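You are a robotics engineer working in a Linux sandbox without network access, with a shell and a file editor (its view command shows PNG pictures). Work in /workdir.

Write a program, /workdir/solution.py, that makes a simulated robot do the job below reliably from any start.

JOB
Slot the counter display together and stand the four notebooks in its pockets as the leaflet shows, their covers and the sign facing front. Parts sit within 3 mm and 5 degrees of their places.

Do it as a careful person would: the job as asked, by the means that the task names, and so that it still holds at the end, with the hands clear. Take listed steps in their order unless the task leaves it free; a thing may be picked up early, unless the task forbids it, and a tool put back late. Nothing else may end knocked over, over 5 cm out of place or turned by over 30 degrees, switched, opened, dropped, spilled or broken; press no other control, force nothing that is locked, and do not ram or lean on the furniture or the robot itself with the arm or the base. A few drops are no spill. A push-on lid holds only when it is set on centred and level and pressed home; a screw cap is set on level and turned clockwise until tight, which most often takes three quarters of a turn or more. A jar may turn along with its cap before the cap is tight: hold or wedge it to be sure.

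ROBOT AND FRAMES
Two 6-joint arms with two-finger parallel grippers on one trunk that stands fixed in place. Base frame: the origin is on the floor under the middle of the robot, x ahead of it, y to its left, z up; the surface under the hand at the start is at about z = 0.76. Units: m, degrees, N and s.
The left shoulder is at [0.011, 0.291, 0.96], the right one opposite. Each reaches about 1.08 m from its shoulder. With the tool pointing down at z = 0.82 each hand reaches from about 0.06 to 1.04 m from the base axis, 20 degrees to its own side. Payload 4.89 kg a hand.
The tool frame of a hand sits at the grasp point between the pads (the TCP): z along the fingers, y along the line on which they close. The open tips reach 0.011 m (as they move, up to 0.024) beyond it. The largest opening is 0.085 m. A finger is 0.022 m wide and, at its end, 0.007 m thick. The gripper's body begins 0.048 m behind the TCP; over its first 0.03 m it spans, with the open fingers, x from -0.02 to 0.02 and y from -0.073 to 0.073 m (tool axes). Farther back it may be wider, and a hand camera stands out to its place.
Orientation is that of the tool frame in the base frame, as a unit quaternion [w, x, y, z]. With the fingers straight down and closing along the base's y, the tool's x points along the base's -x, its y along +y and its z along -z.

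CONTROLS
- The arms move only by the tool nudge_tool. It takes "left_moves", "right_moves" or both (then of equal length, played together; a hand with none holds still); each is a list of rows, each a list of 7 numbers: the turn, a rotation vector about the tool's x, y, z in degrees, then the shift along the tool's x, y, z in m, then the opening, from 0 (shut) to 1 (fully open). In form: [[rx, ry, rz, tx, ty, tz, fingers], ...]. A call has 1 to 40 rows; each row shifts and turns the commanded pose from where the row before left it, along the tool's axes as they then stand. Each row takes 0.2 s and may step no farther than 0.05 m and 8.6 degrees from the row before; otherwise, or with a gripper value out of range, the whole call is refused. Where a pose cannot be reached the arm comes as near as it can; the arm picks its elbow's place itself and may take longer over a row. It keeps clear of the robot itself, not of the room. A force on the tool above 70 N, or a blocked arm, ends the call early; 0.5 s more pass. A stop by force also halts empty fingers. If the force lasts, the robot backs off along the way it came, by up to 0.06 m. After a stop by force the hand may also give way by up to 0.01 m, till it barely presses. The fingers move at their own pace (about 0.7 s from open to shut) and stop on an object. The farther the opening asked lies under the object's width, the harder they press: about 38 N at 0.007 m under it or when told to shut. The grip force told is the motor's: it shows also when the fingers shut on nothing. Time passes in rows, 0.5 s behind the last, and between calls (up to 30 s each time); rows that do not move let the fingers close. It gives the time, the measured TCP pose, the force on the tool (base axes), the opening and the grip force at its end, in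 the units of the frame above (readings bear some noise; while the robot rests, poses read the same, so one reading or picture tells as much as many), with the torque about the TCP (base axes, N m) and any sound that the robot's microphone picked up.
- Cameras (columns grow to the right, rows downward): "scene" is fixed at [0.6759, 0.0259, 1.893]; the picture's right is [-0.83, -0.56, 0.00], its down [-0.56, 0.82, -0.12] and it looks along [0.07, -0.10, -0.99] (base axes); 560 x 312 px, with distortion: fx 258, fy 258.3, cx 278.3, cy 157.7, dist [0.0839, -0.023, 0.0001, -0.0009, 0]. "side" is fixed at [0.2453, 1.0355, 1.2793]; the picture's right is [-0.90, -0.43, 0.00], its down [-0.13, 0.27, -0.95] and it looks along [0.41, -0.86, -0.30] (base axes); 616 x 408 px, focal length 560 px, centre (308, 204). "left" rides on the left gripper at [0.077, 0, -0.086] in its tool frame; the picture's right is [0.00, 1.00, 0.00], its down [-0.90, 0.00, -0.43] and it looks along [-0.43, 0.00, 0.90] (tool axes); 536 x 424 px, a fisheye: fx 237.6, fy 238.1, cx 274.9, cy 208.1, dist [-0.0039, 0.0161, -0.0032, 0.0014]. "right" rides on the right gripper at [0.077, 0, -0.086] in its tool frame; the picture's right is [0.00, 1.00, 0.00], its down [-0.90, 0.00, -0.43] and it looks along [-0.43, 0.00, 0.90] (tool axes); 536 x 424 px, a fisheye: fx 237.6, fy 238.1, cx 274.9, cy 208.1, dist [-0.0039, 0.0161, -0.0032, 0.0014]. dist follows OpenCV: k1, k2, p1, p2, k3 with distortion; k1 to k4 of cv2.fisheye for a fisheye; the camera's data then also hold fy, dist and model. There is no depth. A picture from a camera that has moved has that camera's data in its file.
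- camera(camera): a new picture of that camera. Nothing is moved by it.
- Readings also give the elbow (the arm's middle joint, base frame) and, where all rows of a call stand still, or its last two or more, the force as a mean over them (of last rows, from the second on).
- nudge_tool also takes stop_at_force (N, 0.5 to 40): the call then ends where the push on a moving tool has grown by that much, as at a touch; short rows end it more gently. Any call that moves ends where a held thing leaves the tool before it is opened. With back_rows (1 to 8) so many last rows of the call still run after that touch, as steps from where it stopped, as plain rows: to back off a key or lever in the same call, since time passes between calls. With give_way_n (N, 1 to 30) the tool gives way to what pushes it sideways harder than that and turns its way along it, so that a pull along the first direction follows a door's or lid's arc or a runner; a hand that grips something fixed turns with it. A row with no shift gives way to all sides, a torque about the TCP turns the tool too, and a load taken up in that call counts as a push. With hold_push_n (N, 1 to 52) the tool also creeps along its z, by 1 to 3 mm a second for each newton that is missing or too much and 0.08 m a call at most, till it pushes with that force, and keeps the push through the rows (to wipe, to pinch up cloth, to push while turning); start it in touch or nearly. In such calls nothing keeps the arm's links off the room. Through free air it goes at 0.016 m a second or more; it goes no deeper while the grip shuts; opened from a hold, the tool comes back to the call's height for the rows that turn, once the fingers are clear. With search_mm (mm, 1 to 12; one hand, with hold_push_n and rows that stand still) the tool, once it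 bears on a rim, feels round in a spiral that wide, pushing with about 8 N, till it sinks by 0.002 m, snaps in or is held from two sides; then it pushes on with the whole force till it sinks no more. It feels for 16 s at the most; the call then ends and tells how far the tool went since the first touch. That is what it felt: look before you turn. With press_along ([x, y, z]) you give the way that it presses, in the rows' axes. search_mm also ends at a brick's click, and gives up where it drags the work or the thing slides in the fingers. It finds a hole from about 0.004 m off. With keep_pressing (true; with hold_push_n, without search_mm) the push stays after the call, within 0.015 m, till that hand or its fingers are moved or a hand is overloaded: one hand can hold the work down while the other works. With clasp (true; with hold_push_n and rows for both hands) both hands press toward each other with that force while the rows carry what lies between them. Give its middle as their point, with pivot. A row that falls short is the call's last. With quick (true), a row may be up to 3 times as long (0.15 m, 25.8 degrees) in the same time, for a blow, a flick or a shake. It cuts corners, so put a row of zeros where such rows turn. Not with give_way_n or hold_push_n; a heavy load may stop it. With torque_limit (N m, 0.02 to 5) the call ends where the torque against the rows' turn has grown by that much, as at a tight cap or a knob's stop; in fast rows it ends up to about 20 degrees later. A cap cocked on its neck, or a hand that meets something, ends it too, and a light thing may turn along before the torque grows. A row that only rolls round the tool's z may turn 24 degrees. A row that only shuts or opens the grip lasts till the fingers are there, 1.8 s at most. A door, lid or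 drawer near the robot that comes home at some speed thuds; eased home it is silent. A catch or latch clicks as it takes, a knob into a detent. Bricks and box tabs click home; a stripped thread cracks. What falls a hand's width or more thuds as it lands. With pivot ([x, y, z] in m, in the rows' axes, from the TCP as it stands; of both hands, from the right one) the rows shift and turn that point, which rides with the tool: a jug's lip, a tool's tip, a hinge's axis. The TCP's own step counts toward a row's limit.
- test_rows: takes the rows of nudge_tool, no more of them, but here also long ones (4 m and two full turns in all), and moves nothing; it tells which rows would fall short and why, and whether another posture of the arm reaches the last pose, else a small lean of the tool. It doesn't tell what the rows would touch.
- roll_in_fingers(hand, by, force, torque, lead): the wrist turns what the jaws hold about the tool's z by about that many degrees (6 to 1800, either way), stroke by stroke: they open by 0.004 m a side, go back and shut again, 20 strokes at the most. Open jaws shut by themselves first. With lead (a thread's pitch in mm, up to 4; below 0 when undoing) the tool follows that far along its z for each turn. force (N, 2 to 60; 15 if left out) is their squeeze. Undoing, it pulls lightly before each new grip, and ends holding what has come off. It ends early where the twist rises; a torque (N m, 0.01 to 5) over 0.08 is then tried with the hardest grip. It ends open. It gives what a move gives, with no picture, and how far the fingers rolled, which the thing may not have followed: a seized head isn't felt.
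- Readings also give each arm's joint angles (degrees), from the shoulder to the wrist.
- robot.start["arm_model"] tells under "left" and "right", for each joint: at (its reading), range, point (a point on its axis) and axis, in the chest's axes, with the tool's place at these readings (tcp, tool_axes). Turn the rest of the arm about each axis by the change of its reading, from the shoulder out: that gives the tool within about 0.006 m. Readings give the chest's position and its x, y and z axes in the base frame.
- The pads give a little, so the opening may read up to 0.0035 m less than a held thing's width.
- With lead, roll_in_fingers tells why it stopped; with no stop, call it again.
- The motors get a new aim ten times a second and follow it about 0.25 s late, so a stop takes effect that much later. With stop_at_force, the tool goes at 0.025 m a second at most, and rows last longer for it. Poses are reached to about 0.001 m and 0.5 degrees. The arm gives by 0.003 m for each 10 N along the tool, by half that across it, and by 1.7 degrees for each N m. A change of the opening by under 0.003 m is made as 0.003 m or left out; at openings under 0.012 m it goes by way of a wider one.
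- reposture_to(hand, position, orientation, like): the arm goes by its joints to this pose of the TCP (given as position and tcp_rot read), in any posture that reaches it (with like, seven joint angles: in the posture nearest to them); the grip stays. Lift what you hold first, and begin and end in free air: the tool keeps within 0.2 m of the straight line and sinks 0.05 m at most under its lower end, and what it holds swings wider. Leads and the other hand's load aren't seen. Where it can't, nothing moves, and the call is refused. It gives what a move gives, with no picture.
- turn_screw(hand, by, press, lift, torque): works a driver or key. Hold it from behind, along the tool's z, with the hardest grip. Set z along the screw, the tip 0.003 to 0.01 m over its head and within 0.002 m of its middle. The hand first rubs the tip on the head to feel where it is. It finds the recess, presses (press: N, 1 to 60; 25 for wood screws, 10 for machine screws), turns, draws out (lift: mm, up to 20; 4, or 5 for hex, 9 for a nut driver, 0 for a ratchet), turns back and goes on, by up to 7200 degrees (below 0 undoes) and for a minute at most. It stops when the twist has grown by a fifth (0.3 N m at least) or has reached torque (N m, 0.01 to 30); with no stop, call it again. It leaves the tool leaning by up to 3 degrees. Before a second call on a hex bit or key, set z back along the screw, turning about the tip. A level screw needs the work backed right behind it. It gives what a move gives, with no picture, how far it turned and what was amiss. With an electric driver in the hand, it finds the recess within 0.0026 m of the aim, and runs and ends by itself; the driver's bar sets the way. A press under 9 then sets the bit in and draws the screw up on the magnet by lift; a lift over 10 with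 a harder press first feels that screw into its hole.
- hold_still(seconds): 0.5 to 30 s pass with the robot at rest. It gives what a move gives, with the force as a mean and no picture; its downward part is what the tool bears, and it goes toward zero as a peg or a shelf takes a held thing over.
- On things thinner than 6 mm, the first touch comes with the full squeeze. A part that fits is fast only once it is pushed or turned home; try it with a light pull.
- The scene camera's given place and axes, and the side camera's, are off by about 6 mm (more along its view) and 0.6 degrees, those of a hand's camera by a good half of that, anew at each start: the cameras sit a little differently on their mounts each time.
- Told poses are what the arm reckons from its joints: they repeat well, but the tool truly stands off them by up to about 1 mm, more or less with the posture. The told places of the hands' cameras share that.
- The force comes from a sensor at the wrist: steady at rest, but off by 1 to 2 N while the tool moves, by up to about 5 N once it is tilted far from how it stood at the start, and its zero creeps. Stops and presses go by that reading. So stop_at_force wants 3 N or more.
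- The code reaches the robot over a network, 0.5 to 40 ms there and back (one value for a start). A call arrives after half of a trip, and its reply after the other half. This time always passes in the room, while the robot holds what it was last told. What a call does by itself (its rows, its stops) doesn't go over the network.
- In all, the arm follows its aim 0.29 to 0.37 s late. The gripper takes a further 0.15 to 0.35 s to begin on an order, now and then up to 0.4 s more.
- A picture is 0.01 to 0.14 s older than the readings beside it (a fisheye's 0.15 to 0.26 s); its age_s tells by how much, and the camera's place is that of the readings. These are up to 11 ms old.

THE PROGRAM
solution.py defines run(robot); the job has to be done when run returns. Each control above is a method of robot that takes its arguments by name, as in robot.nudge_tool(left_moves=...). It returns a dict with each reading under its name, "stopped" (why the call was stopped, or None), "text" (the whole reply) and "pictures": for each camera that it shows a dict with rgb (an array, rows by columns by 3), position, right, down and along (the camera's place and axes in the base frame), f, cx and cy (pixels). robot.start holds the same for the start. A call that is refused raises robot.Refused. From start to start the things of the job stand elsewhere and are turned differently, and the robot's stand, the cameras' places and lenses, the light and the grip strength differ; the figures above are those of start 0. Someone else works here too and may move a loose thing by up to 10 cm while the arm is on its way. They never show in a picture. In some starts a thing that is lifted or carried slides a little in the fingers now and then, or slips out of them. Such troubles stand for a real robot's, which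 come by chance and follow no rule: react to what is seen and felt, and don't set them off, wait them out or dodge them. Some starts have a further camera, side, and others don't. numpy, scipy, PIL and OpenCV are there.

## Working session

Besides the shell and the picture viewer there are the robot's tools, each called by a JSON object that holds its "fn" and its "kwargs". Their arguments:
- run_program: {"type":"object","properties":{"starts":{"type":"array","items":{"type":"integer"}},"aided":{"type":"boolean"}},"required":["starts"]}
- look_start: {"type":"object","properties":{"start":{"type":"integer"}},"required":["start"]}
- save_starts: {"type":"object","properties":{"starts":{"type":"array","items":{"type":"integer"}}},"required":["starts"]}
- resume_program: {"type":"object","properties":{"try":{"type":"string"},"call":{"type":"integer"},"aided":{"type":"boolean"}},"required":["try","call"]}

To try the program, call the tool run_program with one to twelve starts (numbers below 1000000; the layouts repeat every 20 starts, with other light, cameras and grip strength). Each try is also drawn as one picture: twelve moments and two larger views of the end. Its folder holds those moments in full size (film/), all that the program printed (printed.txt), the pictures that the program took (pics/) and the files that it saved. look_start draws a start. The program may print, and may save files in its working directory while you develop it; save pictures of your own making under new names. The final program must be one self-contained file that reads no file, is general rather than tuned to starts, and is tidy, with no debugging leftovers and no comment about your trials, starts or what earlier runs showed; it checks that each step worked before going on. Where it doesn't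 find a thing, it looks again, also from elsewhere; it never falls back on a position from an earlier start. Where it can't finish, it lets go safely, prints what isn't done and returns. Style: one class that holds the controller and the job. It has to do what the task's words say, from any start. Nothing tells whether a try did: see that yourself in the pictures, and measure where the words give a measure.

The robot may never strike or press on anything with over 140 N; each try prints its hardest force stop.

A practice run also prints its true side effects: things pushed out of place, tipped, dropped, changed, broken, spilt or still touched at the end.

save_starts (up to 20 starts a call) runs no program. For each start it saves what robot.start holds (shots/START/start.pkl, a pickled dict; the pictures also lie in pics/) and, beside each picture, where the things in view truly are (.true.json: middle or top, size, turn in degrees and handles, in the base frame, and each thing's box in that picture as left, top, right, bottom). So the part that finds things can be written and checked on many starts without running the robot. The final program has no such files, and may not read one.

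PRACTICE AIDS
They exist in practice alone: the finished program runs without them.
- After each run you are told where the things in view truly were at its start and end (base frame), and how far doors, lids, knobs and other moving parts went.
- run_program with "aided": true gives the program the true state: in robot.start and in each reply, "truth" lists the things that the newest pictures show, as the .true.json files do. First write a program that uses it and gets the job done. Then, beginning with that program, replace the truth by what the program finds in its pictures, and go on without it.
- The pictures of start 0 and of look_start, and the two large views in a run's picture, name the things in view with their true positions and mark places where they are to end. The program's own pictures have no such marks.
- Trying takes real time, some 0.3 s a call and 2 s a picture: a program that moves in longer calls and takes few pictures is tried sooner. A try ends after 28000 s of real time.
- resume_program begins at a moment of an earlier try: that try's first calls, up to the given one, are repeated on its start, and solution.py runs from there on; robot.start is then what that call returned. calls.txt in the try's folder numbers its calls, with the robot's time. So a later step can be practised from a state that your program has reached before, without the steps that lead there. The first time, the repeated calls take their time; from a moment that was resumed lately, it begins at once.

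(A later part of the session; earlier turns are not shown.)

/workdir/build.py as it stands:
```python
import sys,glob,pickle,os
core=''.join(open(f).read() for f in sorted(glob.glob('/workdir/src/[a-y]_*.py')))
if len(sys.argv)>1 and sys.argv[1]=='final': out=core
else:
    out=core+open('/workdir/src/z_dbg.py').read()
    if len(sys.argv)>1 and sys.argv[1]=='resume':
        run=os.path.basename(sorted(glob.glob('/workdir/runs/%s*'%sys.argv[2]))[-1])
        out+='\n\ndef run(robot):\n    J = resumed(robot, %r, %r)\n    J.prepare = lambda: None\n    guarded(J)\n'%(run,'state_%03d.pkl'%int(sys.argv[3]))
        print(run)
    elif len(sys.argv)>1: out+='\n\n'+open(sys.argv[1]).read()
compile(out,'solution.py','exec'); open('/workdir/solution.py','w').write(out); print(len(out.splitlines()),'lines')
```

```bash
cd /workdir && sed -n 330,580p src/d_ctl.py
```

```text
            local = carry(inverse(other.pose), probes)
            spots = spots[np.min([solid_distance(block, local) for block in other.shape.solids], 0) > 0.015]
        points = np.concatenate([carry(inverse(body.pose) @ m.pose, m.shape.skin[:, 0]) for m in members])
        colours = np.concatenate([m.shape.colours for m in members])
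        pick = np.nonzero(~np.isin(colours, ("white", "any")) & (points[:, 2] > 10 * MM))[0]
        pick = np.random.default_rng(0).permutation(pick)[:120]
        poses = np.tile(turn("z", body.heading), (len(spots), 1, 1))
        poses[:, :3, 3] = np.insert(spots, 2, TABLE, 1)
        rough = sum(look_up(view, view.tints, [view.names.index(c) for c in colours[pick]],
                            points[pick], poses).mean(1) for view in views)
        trials = []
        count, yaws = (10, around(28, 4)) if body is self.leaflet else (3, around(60, 12))
        for _ in range(count):
            centre = spots[rough.argmax()]
            rough = np.where(np.linalg.norm(spots - centre, axis=1) < 0.08, -1, rough)
            for yaw in yaws:
                relocate(body, shift(*centre, self.table) @ turn("z", body.heading + yaw), self.bodies)
                steps = lattice(around(0.048, 0.008), around(0.048, 0.008), [0], [0], [0], [0])
                trials.append((search(views, body, self.bodies, steps, coarse=True), body.pose))
        results = []
        for _, pose in sorted(trials, key=lambda trial: -trial[0])[:5]:
            relocate(body, pose, self.bodies)
            self.shuffle(views, body, 0.012, 9, coarse=True)
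            results.append((self.shuffle(views, body, 0.004, 3), body.pose))
        score, pose = max(results, key=lambda result: result[0])
        relocate(body, pose, self.bodies)
        return score

    def shuffle(self, views, body, reach, angle, coarse=False):
        """Search about the present place of a thing that stands on the table."""
        steps = lattice(around(reach, reach / 3), around(reach, reach / 3), [0], [0], [0],
                        around(angle, angle / 3) * DEG)
        return search(views, body, self.bodies, steps, coarse=coarse)

    def freedoms(self, body):
        """How far a thing on the table, and each part in it, may be from where it is expected."""
        heading = np.arctan2(body.pose[1, 0], body.pose[0, 0]) / DEG
        level = shift(*body.pose[:2, 3], self.table) @ turn("z", heading)
        return ([(body, spread((5, 5, 1), (0.15, 0.15, 3)), level)]
                + [(part, part.seat.play, part.seat.pose) for part in family(body, self.bodies)[1:]])

    def match(self, views, members):
        return agreement(views, members, self.bodies, STILL).mean()

    def fit(self, views, holder, free, reaches):
        """Fit a holder and its parts to the edges; a part that does not fit may be leaning."""
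        members = family(holder, self.bodies)
        refine(views, members, self.bodies, free, reaches)
        doubtful = [part for part in members[1:] if part.support < 0.5 and part.shape.high[2] > 0.1]
        for part in doubtful:
            part.pose = holder.pose @ part.seat.pose
            leans = np.outer(around(3 * part.seat.play[3], 0.3 * DEG), np.eye(6)[3])
            search(views, part, self.bodies, leans, shift(z=0.01))
        if doubtful:
            refine(views, members, self.bodies, free, reaches)

    def locate(self, views, body):
        """Bring the place of the base or a rack up to date; tell whether the views show it."""
        members = family(body, self.bodies)
        before = [member.pose for member in members]
        for effort in range(3):
            if effort == 1:
                self.shuffle(views, body, 0.012, 6, coarse=True)
            elif effort == 2:
                self.find(views, body, near=body.pose[:3, 3])
            self.shuffle(views, body, 0.003, 0.9)
            self.fit(views, body, self.freedoms(body), (3, 2, 1.5, 1.5))
            if self.match(views, members) > GOOD_MATCH:
                return True
            for member, pose in zip(members, before):
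                member.pose = pose
        return False

    def survey(self):
        """Find the base and the racks from above, from further places if need be."""
        for hand in HANDS:
            start = self.aim[hand]
            self.line(hand, frame(np.r_[start[:2, 3], max(1.15, start[2, 3])], start[:3, :3]), 0.03, 0)
        missing = [self.base] + self.racks
        for x, y, lean in ((0.58, 0.24, -10), (0.65, 0.4, 0), (0.5, 0.15, -20)):
            for hand in HANDS:
                self.line(hand, shift(x, y * SIDE[hand], 1.15) @ turn("y", lean) @ DOWN, 0.03, 4)
            views = [self.look(hand) for hand in HANDS]
            for body in list(missing):
                members = family(body, self.parts)
                self.bodies += members
                if self.find(views, body) > FAIR_MATCH:
                    missing = [other for other in missing if other is not body]
                else:
                    del self.bodies[-len(members):]
            if not missing:
                return views
        raise RuntimeError("not found: " + ", ".join(body.name for body in missing))

    def calibrate(self, hand):
        """Work out how the camera sits on the hand from several views of the base."""
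        base, mount, views = self.base, self.mounts[hand], []
        side = SIDE[hand]
        for yaw, lean, tilt in ((0, 0, 0), (0, -35, 0), (-70 * side, -10, 0), (-20 * side, 0, -30 * side),
                                (0, 10, 20 * side), (60 * side, 0, 0)):
            wish = turn("z", yaw) @ turn("y", lean) @ turn("x", tilt) @ DOWN
            views.append(self.look_at(hand, carry(base.pose, (0, 0, BASE_TOP * MM)), wish, 0.22))
        self.shuffle(views, base, 0.009, 2, coarse=True)
        level = frame(np.r_[base.pose[:2, 3], TABLE], base.pose[:3, :3])
        free = [(mount, spread(4, 0.4), np.eye(4)), (base, spread((10, 10, 2), (0.1, 0.1, 2)), level)]
        refine(views, [base], self.bodies, free, (8, 6, 4, 3))
        free += [(view, spread(0.3, 0.05), np.eye(4)) for view in views]
        refine(views, [base], self.bodies, free, (2, 1.5, 1.5))
        if base.support < 0.5:
            mount.pose = np.eye(4)
            self.find(views[-1:], base, near=base.pose[:3, 3])
            raise RuntimeError(f"the {hand} camera does not see the base clearly")
        self.table = base.pose[2, 3]
        self.park(hand)
        return views

    def fit_stray(self, views, part, play, reaches=(3, 2, 1.5, 1.5), scales=()):
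        """Fit a part that is in no seat to the edges, after searches at the scales; give its match."""
        chance = np.random.default_rng(0)
        for scale in scales:
            search(views, part, self.bodies, jitter(chance, scale * play, 300), part.middle, scale > 0.3)
        refine(views, [part], self.bodies, [(part, play, part.pose)], reaches)
        return self.match(views, [part])

    def likelihood(self, views, part):
        """How well a fallen part matches the views, covers what has its colour, and rests on something."""
        others, skin = self.besides(part), part.shape.skin[::1 + len(part.shape.skin) // 200, 0]
        balls = placed(part.pose, plate_balls(part.shape, 0))
        rest = min([balls[:, 2].min() - self.table] + [body_clearance(balls, body) for body in others])
        return (self.match(views, [part]) - 15 * max(0, abs(rest) - 3 * MM)
                + 0.3 * evidence(views, part.colour, others, carry(part.pose, skin)).mean())

    def rockings(self, views, part, pose, axis):
        """The poses that match best when a plate is rocked about one of its axes and moved across it."""
        steps, results = np.zeros((221, 6)), []
        steps[:, [1, 2 if axis == "x" else 0]] = lattice(around(0.032, 0.004), around(0.024, 0.004))
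        for angle in around(72, 6):
            part.pose = pose @ part.middle @ turn(axis, angle) @ inverse(part.middle)
            results.append((search(views, part, self.bodies, steps, part.middle, coarse=True), part.pose))
        return [pose for _, pose in sorted(results, key=lambda result: -result[0])[:3]]

    def hunt(self, views, part, spot):
        """Search near a spot for a fallen part, which may lie in any way; tell whether it shows."""
        before, results = part.pose, []
        candidates = list(likely_poses(views, part, self.bodies, spot))
        self.bodies.append(part)

        def consider(pose, play, scales):
            part.pose = pose
            self.fit_stray(views, part, play, scales=scales)
            score = self.likelihood(views, part) + 0.03 * (play is FLAT_PLAY)
            results.append(Record(score=score, pose=part.pose, play=play))
            results.sort(key=lambda result: -result.score)

        for pose, play in candidates:
            consider(pose, play, (1, 0.7, 0.5, 0.3))
        for seat in (part.seat, part.home):
            consider(seat.on.pose @ seat.pose, FREE_PLAY, (0.5, 0.3))
        leaning = [result.pose for result in results if result.play is FREE_PLAY]
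        for axis in "xz" if results[0].score < 1 else "":
            for pose in self.rockings(views, part, leaning[0], axis):
                consider(pose, FREE_PLAY, (0.5, 0.3))
        best, flipped = results[0], []
        for flip in (np.eye(4), turn("x", 180), turn("y", 180), turn("z", 180)):
            part.pose = best.pose @ part.middle @ flip @ inverse(part.middle)
            score = self.fit_stray(views, part, best.play, (4, 3, 2, 1.5)) + print_match(views, part, self.bodies)
            flipped.append((score - apart(before, part.pose)[1] / 9000, part.pose))
        part.pose, part.play = max(flipped, key=lambda result: result[0])[1], best.play
        self.fit_stray(views, part, part.play, (1.5,))
        if agreement(views, [part], self.bodies, STILL).min() > 0.45 and part.support > 0.45:
            return True
        part.pose, self.bodies = before, self.besides(part)
        return False

    def sight(self, views, part):
        """Bring the place of a part that is in no seat up to date; tell whether the views show it."""
        before, play = part.pose, np.maximum(part.play, spread(1, 0.3))
        for scales in ((), (1, 0.7, 0.5, 0.3), (3, 2, 1.5, 1, 0.7, 0.5, 0.3)):
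            if self.fit_stray(views, part, play, (4, 3, 2, 1.5), scales) > GOOD_MATCH and part.support > 0.5:
                return True
            part.pose = before
        return False

    # ------------------------------------------------------------ choosing a grasp

    def stand_off(self, part, grasp):
        """The tool pose, in the part's frame, from which the open fingers slide onto it."""
        skin = carry(inverse(grasp), part.shape.skin[:, 0])
        depth = 0.024 - skin[np.abs(skin[:, 0]) < 0.016, 2].min(initial=0.024)
        return grasp @ shift(z=-depth - 0.012)

    def sweep(self, part, pose, grasp, rise):
        """Tool poses on the way onto a part at a pose, and up with it."""
        tool, stand_off = pose @ grasp, pose @ self.stand_off(part, grasp)
        return np.array([between(tool, stand_off, share) for share in (0, 0.25, 0.5, 1)]
                        + [shift(z=rise * share) @ tool for share in (0.3, 0.6, 1)])

    def choose_grasp(self, part, grasps, places, hands=HANDS, beside=NOWHERE, fits=None):
        """The hand and the grasp that serve best at all places, each a pose of the part and a rise.

        beside has balls, in the part's frame, that the hand has to keep off; fits is a further test."""
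        poses, gap = grasps.poses, grasps.opening
        stations = [station for pose, rise in places for station in (pose, shift(z=rise) @ pose)]
        from_above = np.all([(pose @ poses)[:, 2, 2] < 0.05 for pose, _ in places], 0)
        costs = []
        for hand in hands if len(poses) else ():
            solved = [solve_joints(self.arms[hand], station @ poses) for station in stations]
            ease = np.min([ease for _, ease in solved], 0)
            roll = np.max([np.abs(joints[:, 5]) for joints, _ in solved], 0)
            cost = grasps.costs + np.maximum(0, 35 - ease) / 25 + 0.03 * roll ** 2
            cost += 0.2 * (SIDE[hand] * (stations[0][1, 3] - stations[-1][1, 3]) < 0)
            costs += list(np.where((ease > 10) & from_above, cost, np.inf))
        order = np.argsort(costs)[:np.isfinite(costs).sum()]
        best = Record(cost=np.inf, hand=None)
        for first in range(0, len(order), 100):
            batch = order[first:first + 100]
            if costs[batch[0]] > best.cost:
                break
            local = placed(poses[batch % len(poses)], gripper_balls(gap))
            room = np.full(len(batch), 8 * MM)
            for pose, _ in places:
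                balls = np.concatenate([carry(pose, local[..., :3]), local[..., 3:]], -1)
                room = np.minimum(room, (balls[..., 2] - balls[..., 3]).min(1) - self.table)
                for body in self.besides(part):
                    if np.linalg.norm(body.pose[:2, 3] - pose[:2, 3]) < 0.45:
                        room = np.minimum(room, body_clearance(balls, body, 8 * MM))
            free = room > 3 * MM
            if free.any():
                room[free] = np.minimum(room[free], ball_clearance(local[free], beside, 0.016) / 2)
            for index, least in zip(batch, room):
                if least > 3 * MM and costs[index] + 60 * (8 * MM - least) < best.cost:
                    hand, grasp = hands[index // len(poses)], poses[index % len(poses)]
                    tools = np.concatenate([self.sweep(part, pose, grasp, rise) for pose, rise in places])
                    joints, ease = solve_joints(self.arms[hand], tools)
                    least = min(least, self.clearances(hand, joints, gap, NOWHERE, part).min())
                    cost = costs[index] + 60 * (8 * MM - least)
                    if least > 3 * MM and ease.min() > 10 and cost < best.cost and (not fits or fits(hand, grasp)):
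                        best = Record(cost=cost, hand=hand, grasp=grasp, kind=grasps, final=False)
        return best

    def plan_grasp(self, part, seat, pose=None, **limits):
        """The hand and the grasp that serve best where the part is and, if any does, in the seat too."""
        start = (part.pose if pose is None else pose, part.seat.hover if part.on else LIFT)
        plan = self.choose_grasp(part, part.faces, [start, (seat.on.pose @ seat.pose, seat.hover)], **limits)
        if plan.hand:
            plan.final = True
        else:
            plan = self.choose_grasp(part, part.faces, [start], **limits)
            plan.cost += HAND_OVER_COST
        return plan
```

```bash
cd /workdir && cat src/z_dbg.py; cat x24.py
```

```text
# ================================================================ DEBUG APPENDIX (not in the final program)
import os, pickle, sys, time, traceback
np.set_printoptions(precision=2, suppress=True, linewidth=200)
LOG = []


def all_bodies(J):
    return [J.base] + J.racks + J.parts + [J.leaflet]


def all_seats(J):
    return [s for r in J.racks for s in r.seats] + [p.home for p in J.parts]


def dump_state(J):
    B, S = all_bodies(J), all_seats(J)
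    idx = lambda L, x: next((i for i, y in enumerate(L) if y is x), None)
    return dict(bodies=[dict(pose=b.pose.copy(), on=idx(B, b.on), seat=idx(S, getattr(b, 'seat', None)), done=getattr(b, 'done', None), flat=getattr(b, 'play', None) is FLAT_PLAY) for b in B],
                used=[idx(B, b) for b in J.bodies], table=J.table, aim=dict(J.aim), opening=dict(J.opening),
                held={h: v and dict(vars(v), part=idx(B, v.part)) for h, v in J.held.items()},
                mounts={h: m.pose.copy() for h, m in J.mounts.items()},
                reading={k: v for k, v in J.reading.items() if k not in ('pictures', 'truth')})


def load_state(J, d):
    B, S = all_bodies(J), all_seats(J)
    for b, e in zip(B, d['bodies']):
        b.pose, b.on = e['pose'].copy(), None if e['on'] is None else B[e['on']]
        if e['done'] is not None:
            b.seat, b.done = None if e['seat'] is None else S[e['seat']], e['done']
            b.play = FLAT_PLAY if e.get('flat') else FREE_PLAY
    J.bodies = [B[i] for i in d['used']]
    J.table, J.aim, J.opening, J.reading = d['table'], dict(d['aim']), dict(d['opening']), d['reading']
    J.held = {h: v and Record(**dict(v, part=B[v['part']])) for h, v in d['held'].items()}
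    for h in HANDS:
        J.mounts[h].pose = d['mounts'][h].copy()


def yaw_of(pose):
    return np.degrees(np.arctan2(pose[1, 0], pose[0, 0]))


def mmdeg(pose):
    s = to_step(pose)
    return '%s %s' % (s[:3] / MM, s[3:] / DEG)


class Spy:
    def __init__(self, robot):
        self.robot, self.start, self.Refused, self.n, self.truth, self.t = robot, robot.start, robot.Refused, 0, None, 0
        self.known = {}

    def __getattr__(self, name):
        def call(**k):
            r = getattr(self.robot, name)(**k)
            self.n += 1
            self.t = r.get('time', self.t)
            if r.get('truth'):
                self.truth = r['truth']
                for t in self.truth:
                    if 'holder' in t['name'] or 'base' in t['name']:
                        old = self.known.get(t['name'], t)
                        if np.linalg.norm(np.subtract(t['centre'], old['centre'])) > 0.0035 or abs(t['yaw'] - old['yaw']) > 1.5:
                            LOG.append('[%3d %4.0fs] ### MOVED %s %s %s -> %s %s' % (self.n, self.t, t['name'], old['centre'], old['yaw'], t['centre'], t['yaw']))
                            print(LOG[-1])
                    self.known[t['name']] = t
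            return r
        return call


class Debug(DisplayBuilder):
    depth, npic, ncase = 0, 0, 0

    def log(self, *a):
        line = '[%3d %4.0fs] ' % (self.robot.n, self.robot.t) + ' '.join(map(str, a))
        LOG.append(line)
        if '!!!' in line or line.endswith('END'):
            print(line[:200], flush=True)

    def case(self, kind, state, **more):
        if hasattr(self, "run_dir"):
            return
        self.ncase += 1
        pickle.dump(dict(kind=kind, before=state, after=dump_state(self), **more), open('case_%03d_%s.pkl' % (self.ncase, kind), 'wb'))

    def look(self, hand):
        view = super().look(hand)
        self.npic += 1
        view.index = self.npic
        lens = dict(view.lens, rgb=cv2.imencode('.png', view.lens['rgb'])[1])
        pickle.dump(dict(lens=lens, hand=hand, balls=view.balls, truth=self.robot.truth), open('view_%03d.pkl' % self.npic, 'wb'))
        return view

    def send(self, paths, **options):
        r = super().send(paths, **options)
        for hand, poses in paths.items():
            e = inverse(poses[-1]) @ self.tool(hand)
            d, a = apart(poses[-1], self.tool(hand))
            lines = [l for l in self.reading['text'].split('\n') if l.split(':')[0] not in self.reading and l.strip()]
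            if options.get('stop_at_force') == 20:
                self.log('  arc', hand, self.force(hand), (r or '')[:50])
            elif (r and not (options.get('stop_at_force') and 'changed by' in r and (self.held[hand] or not self.opening[hand]))) or (not r and (d > 2.5 * MM or a > 0.8)) or lines:
                self.log('  send', hand, len(poses), {k: v for k, v in options.items() if k != 'press_along'}, 'err', mmdeg(e), 'F', self.force(hand), 'gap %.1f' % (self.gap(hand) / MM), (r or '')[:110], [l[:200] for l in lines if not r or r not in l])
        return r

    def versus(self, body):
        if not self.robot.truth:
            return ''
        key = body.name.replace('rack', 'holder').split()
        c = carry(body.pose, (body.shape.low + body.shape.high) / 2)
        T = [t for t in self.robot.truth if key[-1] in t['name'] and (key[0] in t['name'] or key[-1] == 'cheek') and ('holder' in t['name']) == ('holder' in key)]
        if not T:
            return ''
        t = min(T, key=lambda t: np.linalg.norm(c - t['centre']))
        return 'vs truth %s yaw %.1f tilt %s' % ((c - t['centre']) / MM, (yaw_of(body.pose) - t['yaw'] + 45) % 90 - 45, t.get('tilt'))

    def find(self, views, body, near=None):
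        s = dump_state(self)
        r = super().find(views, body, near)
        self.case('find', s, views=[v.index for v in views], body=body.name, near=near)
        self.log('find', body.name, 'score %.2f' % r, body.pose[:3, 3] / MM, '%.1f' % yaw_of(body.pose), self.versus(body), 'case', self.ncase)
        return r

    def locate(self, views, body):
        s, p = dump_state(self), body.pose
        r = super().locate(views, body)
        self.case('locate', s, views=[v.index for v in views], body=body.name)
        m = family(body, self.bodies)
        self.log('locate', body.name, r, 'agree', agreement(views, m, self.bodies, np.eye(4)[None])[:, 0], 'sup', np.array([b.support for b in m]), 'moved', mmdeg(inverse(p) @ body.pose), self.versus(body), 'case', self.ncase)
        return r

    def calibrate(self, hand):
        s, n = dump_state(self), self.npic
        try:
            return super().calibrate(hand)
        finally:
            self.case('calibrate', s, views=list(range(n + 1, self.npic + 1)), hand=hand)
            self.log('calibrate', hand, mmdeg(self.mounts[hand].pose), 'base', self.base.pose[:3, 3] / MM, 'sup %.2f' % self.base.support, self.versus(self.base), 'case', self.ncase)

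    def measure_hold(self, hand, seat):
        s, n, hold = dump_state(self), self.npic, self.held[hand]
        p, b = hold.pose, seat.on.pose
        try:
            super().measure_hold(hand, seat)
        finally:
            self.case('hold', s, views=list(range(n + 1, self.npic + 1)), hand=hand, seat=[i for i, x in enumerate(all_seats(self)) if x is seat][0])
            part = hold.part
            self.log('hold', part.name, 'vs seat', mmdeg(inverse(seat.on.pose @ seat.pose) @ part.pose), '| in hand', mmdeg(inverse(p) @ hold.pose), '| holder', mmdeg(inverse(b) @ seat.on.pose), 'sup %.2f %.2f' % (part.support, seat.on.support), 'case', self.ncase)

    def lower(self, hand, seat, level, force):
        f, part = self.force(hand), self.held[hand].part
        super().lower(hand, seat, level, force)
        self.log('lower', force, 'vs seat', mmdeg(inverse(seat.on.pose @ seat.pose) @ part.pose), 'dF', self.force(hand) - f)

    def pressing_way(self, hand, part, corner, rise):
        w = super().pressing_way(hand, part, corner, rise)
        joints, ease = solve_joints(self.arms[hand], w)
        self.log('way', hand, part.name, 'z', w[2][:3, 2], 'y', w[2][:3, 1], 'tip', carry(inverse(self.base.pose) @ w[2], (0, 0, finger_tip(0))) / MM, 'room', self.clearances(hand, joints, 0.0, self.robot_balls(OTHER[hand]), part).min(1) / MM)
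        return w

    def press(self, tools, force):
        r = super().press(tools, force)
        self.log('press', force, r, *['%s %.1f d %s F %s' % (h, (inverse(t) @ self.tool(h))[2, 3] / t[2, 2] / MM, (self.tool(h) - t)[:2, 3] / MM, self.force(h)) for h, t in tools.items()], (self.reading['stopped'] or '')[:34])
        return r

    def seated(self, views, part):
        s = dump_state(self)
        r = super().seated(views, part)
        self.case('seated', s, views=[v.index for v in views], body=part.name)
        self.log('seated', part.name, r, mmdeg(inverse(part.seat.on.pose @ part.seat.pose) @ part.pose), 'sup %.2f' % part.support, self.versus(part), 'case', self.ncase)
        return r

    def finals(self, word):
        self.robot.camera(camera='scene')
        T = self.robot.truth or []
        T = T + [t for k, t in self.robot.known.items() if all(u['name'] != k for u in T)]
        B = [t for t in T if t['name'] == 'display base']
        for p in self.parts if B else []:
            home = shift(*B[0]['centre'][:2], TABLE) @ turn('z', B[0]['yaw'] + 90) @ p.home.pose
            c = carry(home, (p.shape.low + p.shape.high) / 2)
            t = min(T, key=lambda t: np.linalg.norm(c - t['centre']) + (p.name.split()[-1] not in t['name']))
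            self.log(word, p.name, (t['centre'] - c) / MM, 'tilt', t.get('tilt'), t['foot_top_z'])

    def settle(self):
        pickle.dump(dump_state(self), open('state_%03d.pkl' % self.robot.n, 'wb'))
        self.log('=== SETTLE')
        self.finals('before')
        super().settle()

    def get_past(self, hand, seat):
        r = super().get_past(hand, seat)
        self.log('!!! get_past', r)
        return r

    def grip(self, part, plan):
        hand = plan.hand
        try:
            super().grip(part, plan)
        except RuntimeError:
            self.log('missed gap %.1f' % (self.gap(hand) / MM))
            raise
        g = self.held[hand].grasp
        self.log('grip', hand, 'x %d z %d lean %d flip %d' % (g[0, 3] / MM, (g[2, 3] - part.shape.high[2]) / MM, round(np.degrees(np.arctan2(g[0, 2], -g[2, 2]))), g[1, 1] < 0), 'gap %.1f force %s' % (self.gap(hand) / MM, self.reading[hand + '_grasp_force']), 'final', plan.final)

    def hunt(self, views, part, spot):
        s = dump_state(self)
        r = super().hunt(views, part, spot)
        self.case('trace', s, views=[v.index for v in views], body=part.name, spot=spot)
        pickle.dump(dump_state(self), open('state_%03d.pkl' % self.robot.n, 'wb'))
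        self.log('!!! hunt', part.name, r, 'at', (part.pose @ part.middle)[:3, 3] / MM, 'normal', part.pose[:3, 1], 'up', part.pose[:3, 2], 'sup %.2f' % part.support, self.versus(part), 'case', self.ncase)
        return r

    def sight(self, views, part):
        s, p = dump_state(self), part.pose @ part.middle
        r = super().sight(views, part)
        if True:
            self.case('sight', s, views=[v.index for v in views], body=part.name)
            self.log('sight', r, part.name, mmdeg(inverse(p) @ part.pose @ part.middle), 'match %.2f sup %.2f' % (self.match(views, [part]), part.support), self.versus(part), 'case', self.ncase)
        return r

    def tip_up(self, part, plan):
        self.log('!!! tip_up', plan.hand, 'along', plan.tipping.hinge[:3, 0], 'cost %.2f' % plan.cost, 'final', plan.grip.final)
        super().tip_up(part, plan)

    def touch_down(self, hand, tool, clear):
        super().touch_down(hand, tool, clear)
        self.log('touch_down', hand, (self.tool(hand) - tool)[:3, 3] / MM, self.force(hand))

    def take(self, part, plan):
        self.log('take', plan.hand, 'edges' if plan.kind.sink else 'faces', 'F', self.force('left'), self.force('right'))
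        super().take(part, plan)

    def slide(self, part, plan):
        self.log('!!! slide', plan.hand, plan.start[:3, 3] / MM, plan.start[:3, 2], plan.step / MM, plan.press)
        super().slide(part, plan)

    def hand_over(self, giver, seat):
        pickle.dump(dump_state(self), open('state_%03d.pkl' % self.robot.n, 'wb'))
        self.log('!!! hand_over from', giver)
        super().hand_over(giver, seat)

    def move(self, part, seat):
        pickle.dump(dump_state(self), open('state_%03d.pkl' % self.robot.n, 'wb'))
        plan = self.plan_grasp(part, seat)
        g = getattr(plan, 'grasp', np.eye(4))
        self.log('=== MOVE', part.name, 'to', seat.on.name, getattr(plan, 'hand', None), 'x %d z %d lean %d flip %d cost %.2f' % (g[0, 3] / MM, (g[2, 3] - part.shape.high[2]) / MM, round(np.degrees(np.arctan2(g[0, 2], -g[2, 2]))), g[1, 1] < 0, plan.cost))
        try:
            return super().move(part, seat)
        except Exception as e:
            self.log('!!! FAIL', repr(e))
            raise


def guarded(J):
    try:
        J.work()
    except Exception:
        J.log(traceback.format_exc())
    pickle.dump(dump_state(J), open('state_end.pkl', 'wb'))
    try:
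        J.finals('final')
    except Exception:
        print(traceback.format_exc())
    J.log('END')
    sys.stdout.flush()
    open('log.txt', 'w').write('\n'.join(LOG) + '\n')


def run(robot):
    pickle.dump({k: v for k, v in robot.start.items()}, open('start.pkl', 'wb'))
    guarded(Debug(Spy(robot)))


def resumed(robot, run, state):
    start = pickle.load(open('/workdir/runs/%s/start.pkl' % run, 'rb'))
    spy = Spy(robot)
    spy.start = start
    J = Debug(spy)
    pickle.dump(start, open('start.pkl', 'wb'))
    d = pickle.load(open('/workdir/runs/%s/%s' % (run, state), 'rb'))
    load_state(J, d.get('after', d))
    if state.startswith('state_') and state[6:9].isdigit():
        spy.n = int(state[6:9])
    return J
TESTS = (('left cheek', -0.12, -0.1, 10, 15), ('medium panel', -0.25, 0.1, 10, -20), ('tall panel', -0.2, 0.0, 10, 20), ('sign', -0.2, 0.0, 0, 20))

def run(robot):
    pickle.dump({k: v for k, v in robot.start.items()}, open('start.pkl', 'wb'))
    J = Debug(Spy(robot))
    try:
        J.prepare()
        P = {p.name: p for p in J.parts}
        for name, x, y, yaw, tilt in TESTS:
            part = P[name]
            J.pick(part, part.home)
            hand = J.holding()
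            goal = J.base.pose @ shift(x, y, 0.06) @ turn('z', yaw) @ frame(axes=part.home.pose[:3, :3]) @ turn('x', tilt)
            J.travel(hand, goal @ inverse(J.held[hand].pose))
            J.held[hand] = None
            J.set_fingers(hand, FULL_GAP)
            try:
                J.persist(J.move, part, part.home if 'cheek' in name else part.seat)
                J.log('!!! RESCUED', name)
            except J.troubles:
                J.log(traceback.format_exc())
                J.withdraw()
    except Exception:
        J.log(traceback.format_exc())
    open('log.txt', 'w').write('\n'.join(LOG) + '\n')
```

```bash
cd /workdir && cp -r src src_028 && python3 build.py && ls runs | tail -5 && df -h /workdir | tail -1 && du -sh runs
```

```text
2487 lines
024_start19
024_start3
025_start9
026_start9
027_start9
/dev/vda        252G  4.3G   77G   6% /
2.8G	runs
```

{"fn": "run_program", "kwargs": {"starts": [21,23,24,37], "aided": true}}

```text
start 21: the program ran to its end; ended at 1185 s after 470 calls; force stops 0; side effects: none; picture: runs/028_start21/film.png
truly, at the start (base frame, m): plywood cheek middle [0.716, -0.226, 0.816], turned -121.0 degrees; plywood cheek middle [0.695, -0.26, 0.816], turned -121.0 degrees; plywood cheek middle [0.674, -0.294, 0.816], turned -121.0 degrees; low cross panel middle [0.63, 0.297, 0.795], turned -91.0 degrees; medium cross panel middle [0.68, 0.296, 0.808], turned -91.0 degrees; tall cross panel middle [0.73, 0.295, 0.82], turned -91.0 degrees; display sign middle [0.777, 0.294, 0.881], turned -91.0 degrees; green display notebook middle [0.739, -0.404, 0.841], turned -107.0 degrees; purple display notebook middle [0.787, -0.419, 0.841], turned -107.0 degrees; red display notebook middle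 [0.834, -0.434, 0.841], turned -107.0 degrees; orange display notebook middle [0.882, -0.449, 0.841], turned -107.0 degrees; cheek holder middle [0.695, -0.26, 0.773], turned -121.0 degrees; notebook holder middle [0.811, -0.426, 0.781], turned -107.0 degrees; display base middle [0.75, -0.03, 0.785], turned -90.0 degrees; panel holder middle [0.705, 0.295, 0.775], turned -91.0 degrees
truly, at the end (base frame, m): plywood cheek middle [0.749, 0.071, 0.812], turned -90.0 degrees; plywood cheek middle [0.75, -0.032, 0.812], turned -90.0 degrees; plywood cheek middle [0.75, -0.135, 0.812], turned -90.0 degrees; low cross panel middle [0.718, -0.031, 0.808], turned -90.0 degrees; medium cross panel middle [0.734, -0.031, 0.821], turned -90.0 degrees; tall cross panel middle [0.75, -0.032, 0.833], turned -90.0 degrees; display sign middle [0.78, -0.032, 0.893], turned -90.0 degrees; green display notebook middle [0.726, -0.083, 0.853], turned -90.0 degrees; purple display notebook middle [0.742, -0.082, 0.883], turned -90.0 degrees; red display notebook middle [0.725, 0.021, 0.853], turned -90.0 degrees; orange display notebook middle [0.74, 0.02, 0.883], turned -90.0 degrees; panel holder middle [0.705, 0.295, 0.775], turned -91.0 degrees; cheek holder middle [0.695, -0.26, 0.773], turned -122.0 degrees
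The display is complete.
[470 1185s] END

start 23: the program ran to its end; ended at 1236 s after 482 calls; force stops 0; side effects: none; picture: runs/028_start23/film.png
truly, at the start (base frame, m): plywood cheek middle [0.754, -0.147, 0.816], turned -91.0 degrees; plywood cheek middle [0.753, -0.187, 0.816], turned -91.0 degrees; plywood cheek middle [0.753, -0.227, 0.816], turned -91.0 degrees; low cross panel middle [0.574, 0.33, 0.795], turned -95.0 degrees; medium cross panel middle [0.624, 0.326, 0.808], turned -95.0 degrees; tall cross panel middle [0.674, 0.321, 0.82], turned -95.0 degrees; display sign middle [0.721, 0.316, 0.881], turned -95.0 degrees; green display notebook middle [0.773, -0.376, 0.841], turned -74.0 degrees; purple display notebook middle [0.821, -0.362, 0.841], turned -74.0 degrees; red display notebook middle [0.869, -0.348, 0.841], turned -74.0 degrees; orange display notebook middle [0.917, -0.334, 0.841], turned -74.0 degrees; panel holder middle [0.649, 0.323, 0.775], turned -95.0 degrees; cheek holder middle [0.753, -0.187, 0.773], turned -91.0 degrees; display base middle [0.75, 0.02, 0.785], turned -90.0 degrees; notebook holder middle [0.845, -0.355, 0.781], turned -74.0 degrees
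truly, at the end (base frame, m): plywood cheek middle [0.751, 0.121, 0.812], turned -91.0 degrees; plywood cheek middle [0.75, 0.019, 0.812], turned -91.0 degrees; plywood cheek middle [0.749, -0.084, 0.812], turned -91.0 degrees; low cross panel middle [0.718, 0.02, 0.808], turned -91.0 degrees; medium cross panel middle [0.733, 0.019, 0.82], turned -91.0 degrees; tall cross panel middle [0.75, 0.019, 0.834], turned -91.0 degrees; display sign middle [0.78, 0.018, 0.893], turned -91.0 degrees; green display notebook middle [0.724, -0.032, 0.853], turned -91.0 degrees; purple display notebook middle [0.739, -0.032, 0.883], turned -90.0 degrees; red display notebook middle [0.725, 0.071, 0.853], turned -91.0 degrees; orange display notebook middle [0.742, 0.07, 0.883], turned -90.0 degrees; panel holder middle [0.649, 0.323, 0.775], turned -95.0 degrees
[379  965s] !!! get_past True
[408 1041s] !!! get_past True
The display is complete.
[482 1236s] END

start 24: the program ran to its end; ended at 1188 s after 456 calls; force stops 0; side effects: none; picture: runs/028_start24/film.png
truly, at the start (base frame, m): plywood cheek middle [0.695, -0.102, 0.816], turned -101.0 degrees; plywood cheek middle [0.688, -0.141, 0.816], turned -101.0 degrees; plywood cheek middle [0.68, -0.181, 0.816], turned -101.0 degrees; low cross panel middle [0.624, 0.401, 0.795], turned -108.0 degrees; medium cross panel middle [0.672, 0.386, 0.808], turned -108.0 degrees; tall cross panel middle [0.719, 0.37, 0.82], turned -108.0 degrees; display sign middle [0.764, 0.356, 0.881], turned -108.0 degrees; green display notebook middle [0.815, -0.297, 0.841], turned -114.0 degrees; purple display notebook middle [0.861, -0.317, 0.841], turned -114.0 degrees; red display notebook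 middle [0.906, -0.338, 0.841], turned -114.0 degrees; orange display notebook middle [0.952, -0.359, 0.841], turned -114.0 degrees; panel holder middle [0.695, 0.378, 0.775], turned -108.0 degrees; cheek holder middle [0.688, -0.141, 0.773], turned -101.0 degrees; display base middle [0.8, 0.07, 0.785], turned -90.0 degrees
truly, at the end (base frame, m): plywood cheek middle [0.8, 0.172, 0.812], turned -90.0 degrees; plywood cheek middle [0.8, 0.069, 0.812], turned -90.0 degrees; plywood cheek middle [0.8, -0.034, 0.812], turned -90.0 degrees; low cross panel middle [0.768, 0.07, 0.808], turned -90.0 degrees; medium cross panel middle [0.784, 0.07, 0.82], turned -90.0 degrees; tall cross panel middle [0.8, 0.069, 0.833], turned -90.0 degrees; display sign middle [0.83, 0.069, 0.893], turned -90.0 degrees; green display notebook middle [0.775, 0.016, 0.853], turned -90.0 degrees; purple display notebook middle [0.792, 0.019, 0.883], turned -90.0 degrees; red display notebook middle [0.775, 0.121, 0.853], turned -90.0 degrees; orange display notebook middle [0.791, 0.122, 0.883], turned -90.0 degrees; panel holder middle [0.695, 0.378, 0.775], turned -108.0 degrees
The display is complete.
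[456 1188s] END

start 37: the program ran to its end; ended at 1033 s after 370 calls; force stops 0; side effects: none; picture: runs/028_start37/film.png
truly, at the start (base frame, m): plywood cheek middle [0.662, -0.049, 0.816], turned -96.0 degrees; plywood cheek middle [0.658, -0.089, 0.816], turned -96.0 degrees; plywood cheek middle [0.654, -0.129, 0.816], turned -96.0 degrees; low cross panel middle [0.544, 0.441, 0.795], turned -114.0 degrees; medium cross panel middle [0.59, 0.421, 0.808], turned -114.0 degrees; tall cross panel middle [0.636, 0.401, 0.82], turned -114.0 degrees; display sign middle [0.679, 0.382, 0.881], turned -114.0 degrees; green display notebook middle [0.625, -0.229, 0.841], turned -102.0 degrees; purple display notebook middle [0.674, -0.24, 0.841], turned -102.0 degrees; red display notebook middle [0.723, -0.251, 0.841], turned -102.0 degrees; orange display notebook middle [0.772, -0.262, 0.841], turned -102.0 degrees; notebook holder middle [0.699, -0.245, 0.781], turned -102.0 degrees; cheek holder middle [0.658, -0.089, 0.773], turned -96.0 degrees; panel holder middle [0.613, 0.411, 0.775], turned -114.0 degrees; display base middle [0.7, 0.12, 0.785], turned -90.0 degrees
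truly, at the end (base frame, m): plywood cheek middle [0.7, 0.221, 0.839], turned -87.0 degrees; plywood cheek middle [0.705, 0.13, 0.812], turned -87.0 degrees; plywood cheek middle [0.71, 0.029, 0.812], turned -87.0 degrees; low cross panel middle [0.674, 0.116, 0.831], turned -87.0 degrees; medium cross panel middle [0.689, 0.117, 0.849], turned -87.0 degrees; tall cross panel middle [0.701, 0.119, 0.9], turned -90.0 degrees; display sign middle [0.543, 0.44, 0.88], turned -114.0 degrees; green display notebook middle [0.625, -0.229, 0.841], turned -102.0 degrees; purple display notebook middle [0.674, -0.24, 0.841], turned -102.0 degrees; red display notebook middle [0.723, -0.251, 0.841], turned -102.0 degrees; orange display notebook middle [0.772, -0.262, 0.841], turned -102.0 degrees; panel holder middle [0.612, 0.411, 0.775], turned -114.0 degrees; notebook holder middle [0.699, -0.245, 0.781], turned -102.0 degrees
[270  695s] !!! FAIL RuntimeError('the tall panel does not sit right')
the tall panel does not sit right; trying again
[283  731s] !!! hunt tall panel True at [711.11 118.53 835.32] normal [ 0.98 -0.01  0.21] up [-0.21 -0.01  0.98] sup 0.67 vs truth [11.11  0.53  1.32] yaw -0.3 tilt 1 case 55
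[293  785s] !!! FAIL RuntimeError('the fingers missed the tall panel')
the fingers missed the tall panel; trying again
[304  816s] !!! hunt tall panel True at [706.42 118.26 835.18] normal [ 0.99 -0.01  0.14] up [-0.14 -0.01  0.99] sup 0.73 vs truth [4.42 0.26 1.18] yaw -0.4 tilt 2 case 59
[312  871s] ### MOVED display base [0.702, 0.12, 0.785] -90.0 -> [0.712, 0.118, 0.853] -91.0
[313  873s] ### MOVED display base [0.712, 0.118, 0.853] -91.0 -> [0.693, 0.118, 0.857] -91.0
[315  880s] ### MOVED display base [0.694, 0.118, 0.855] -90.0 -> [0.697, 0.118, 0.85] -90.0
[318  886s] ### MOVED display base [0.697, 0.118, 0.85] -90.0 -> [0.698, 0.119, 0.846] -89.0
[320  892s] ### MOVED display base [0.698, 0.119, 0.846] -89.0 -> [0.7, 0.12, 0.843] -90.0
[322  898s] ### MOVED display base [0.7, 0.12, 0.843] -90.0 -> [0.704, 0.121, 0.832] -88.0
[323  898s] !!! FAIL RuntimeError('the base is not to be found')
the base is not to be found; trying again
[324  906s] ### MOVED display base [0.705, 0.121, 0.832] -88.0 -> [0.705, 0.122, 0.82] -87.0
[329  918s] ### MOVED display base [0.705, 0.121, 0.82] -87.0 -> [0.705, 0.13, 0.785] -87.0
[332  924s] !!! FAIL RuntimeError('the base is not to be found')
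the base is not to be found; trying again
[341  950s] !!! FAIL RuntimeError('the base is not to be found')
the base is not to be found; trying again
[353  982s] !!! FAIL RuntimeError('the base is not to be found')
Giving up: the base is not to be found.
Not in place: tall panel, green notebook, red notebook, purple notebook, orange notebook, sign
[370 1032s] END
```

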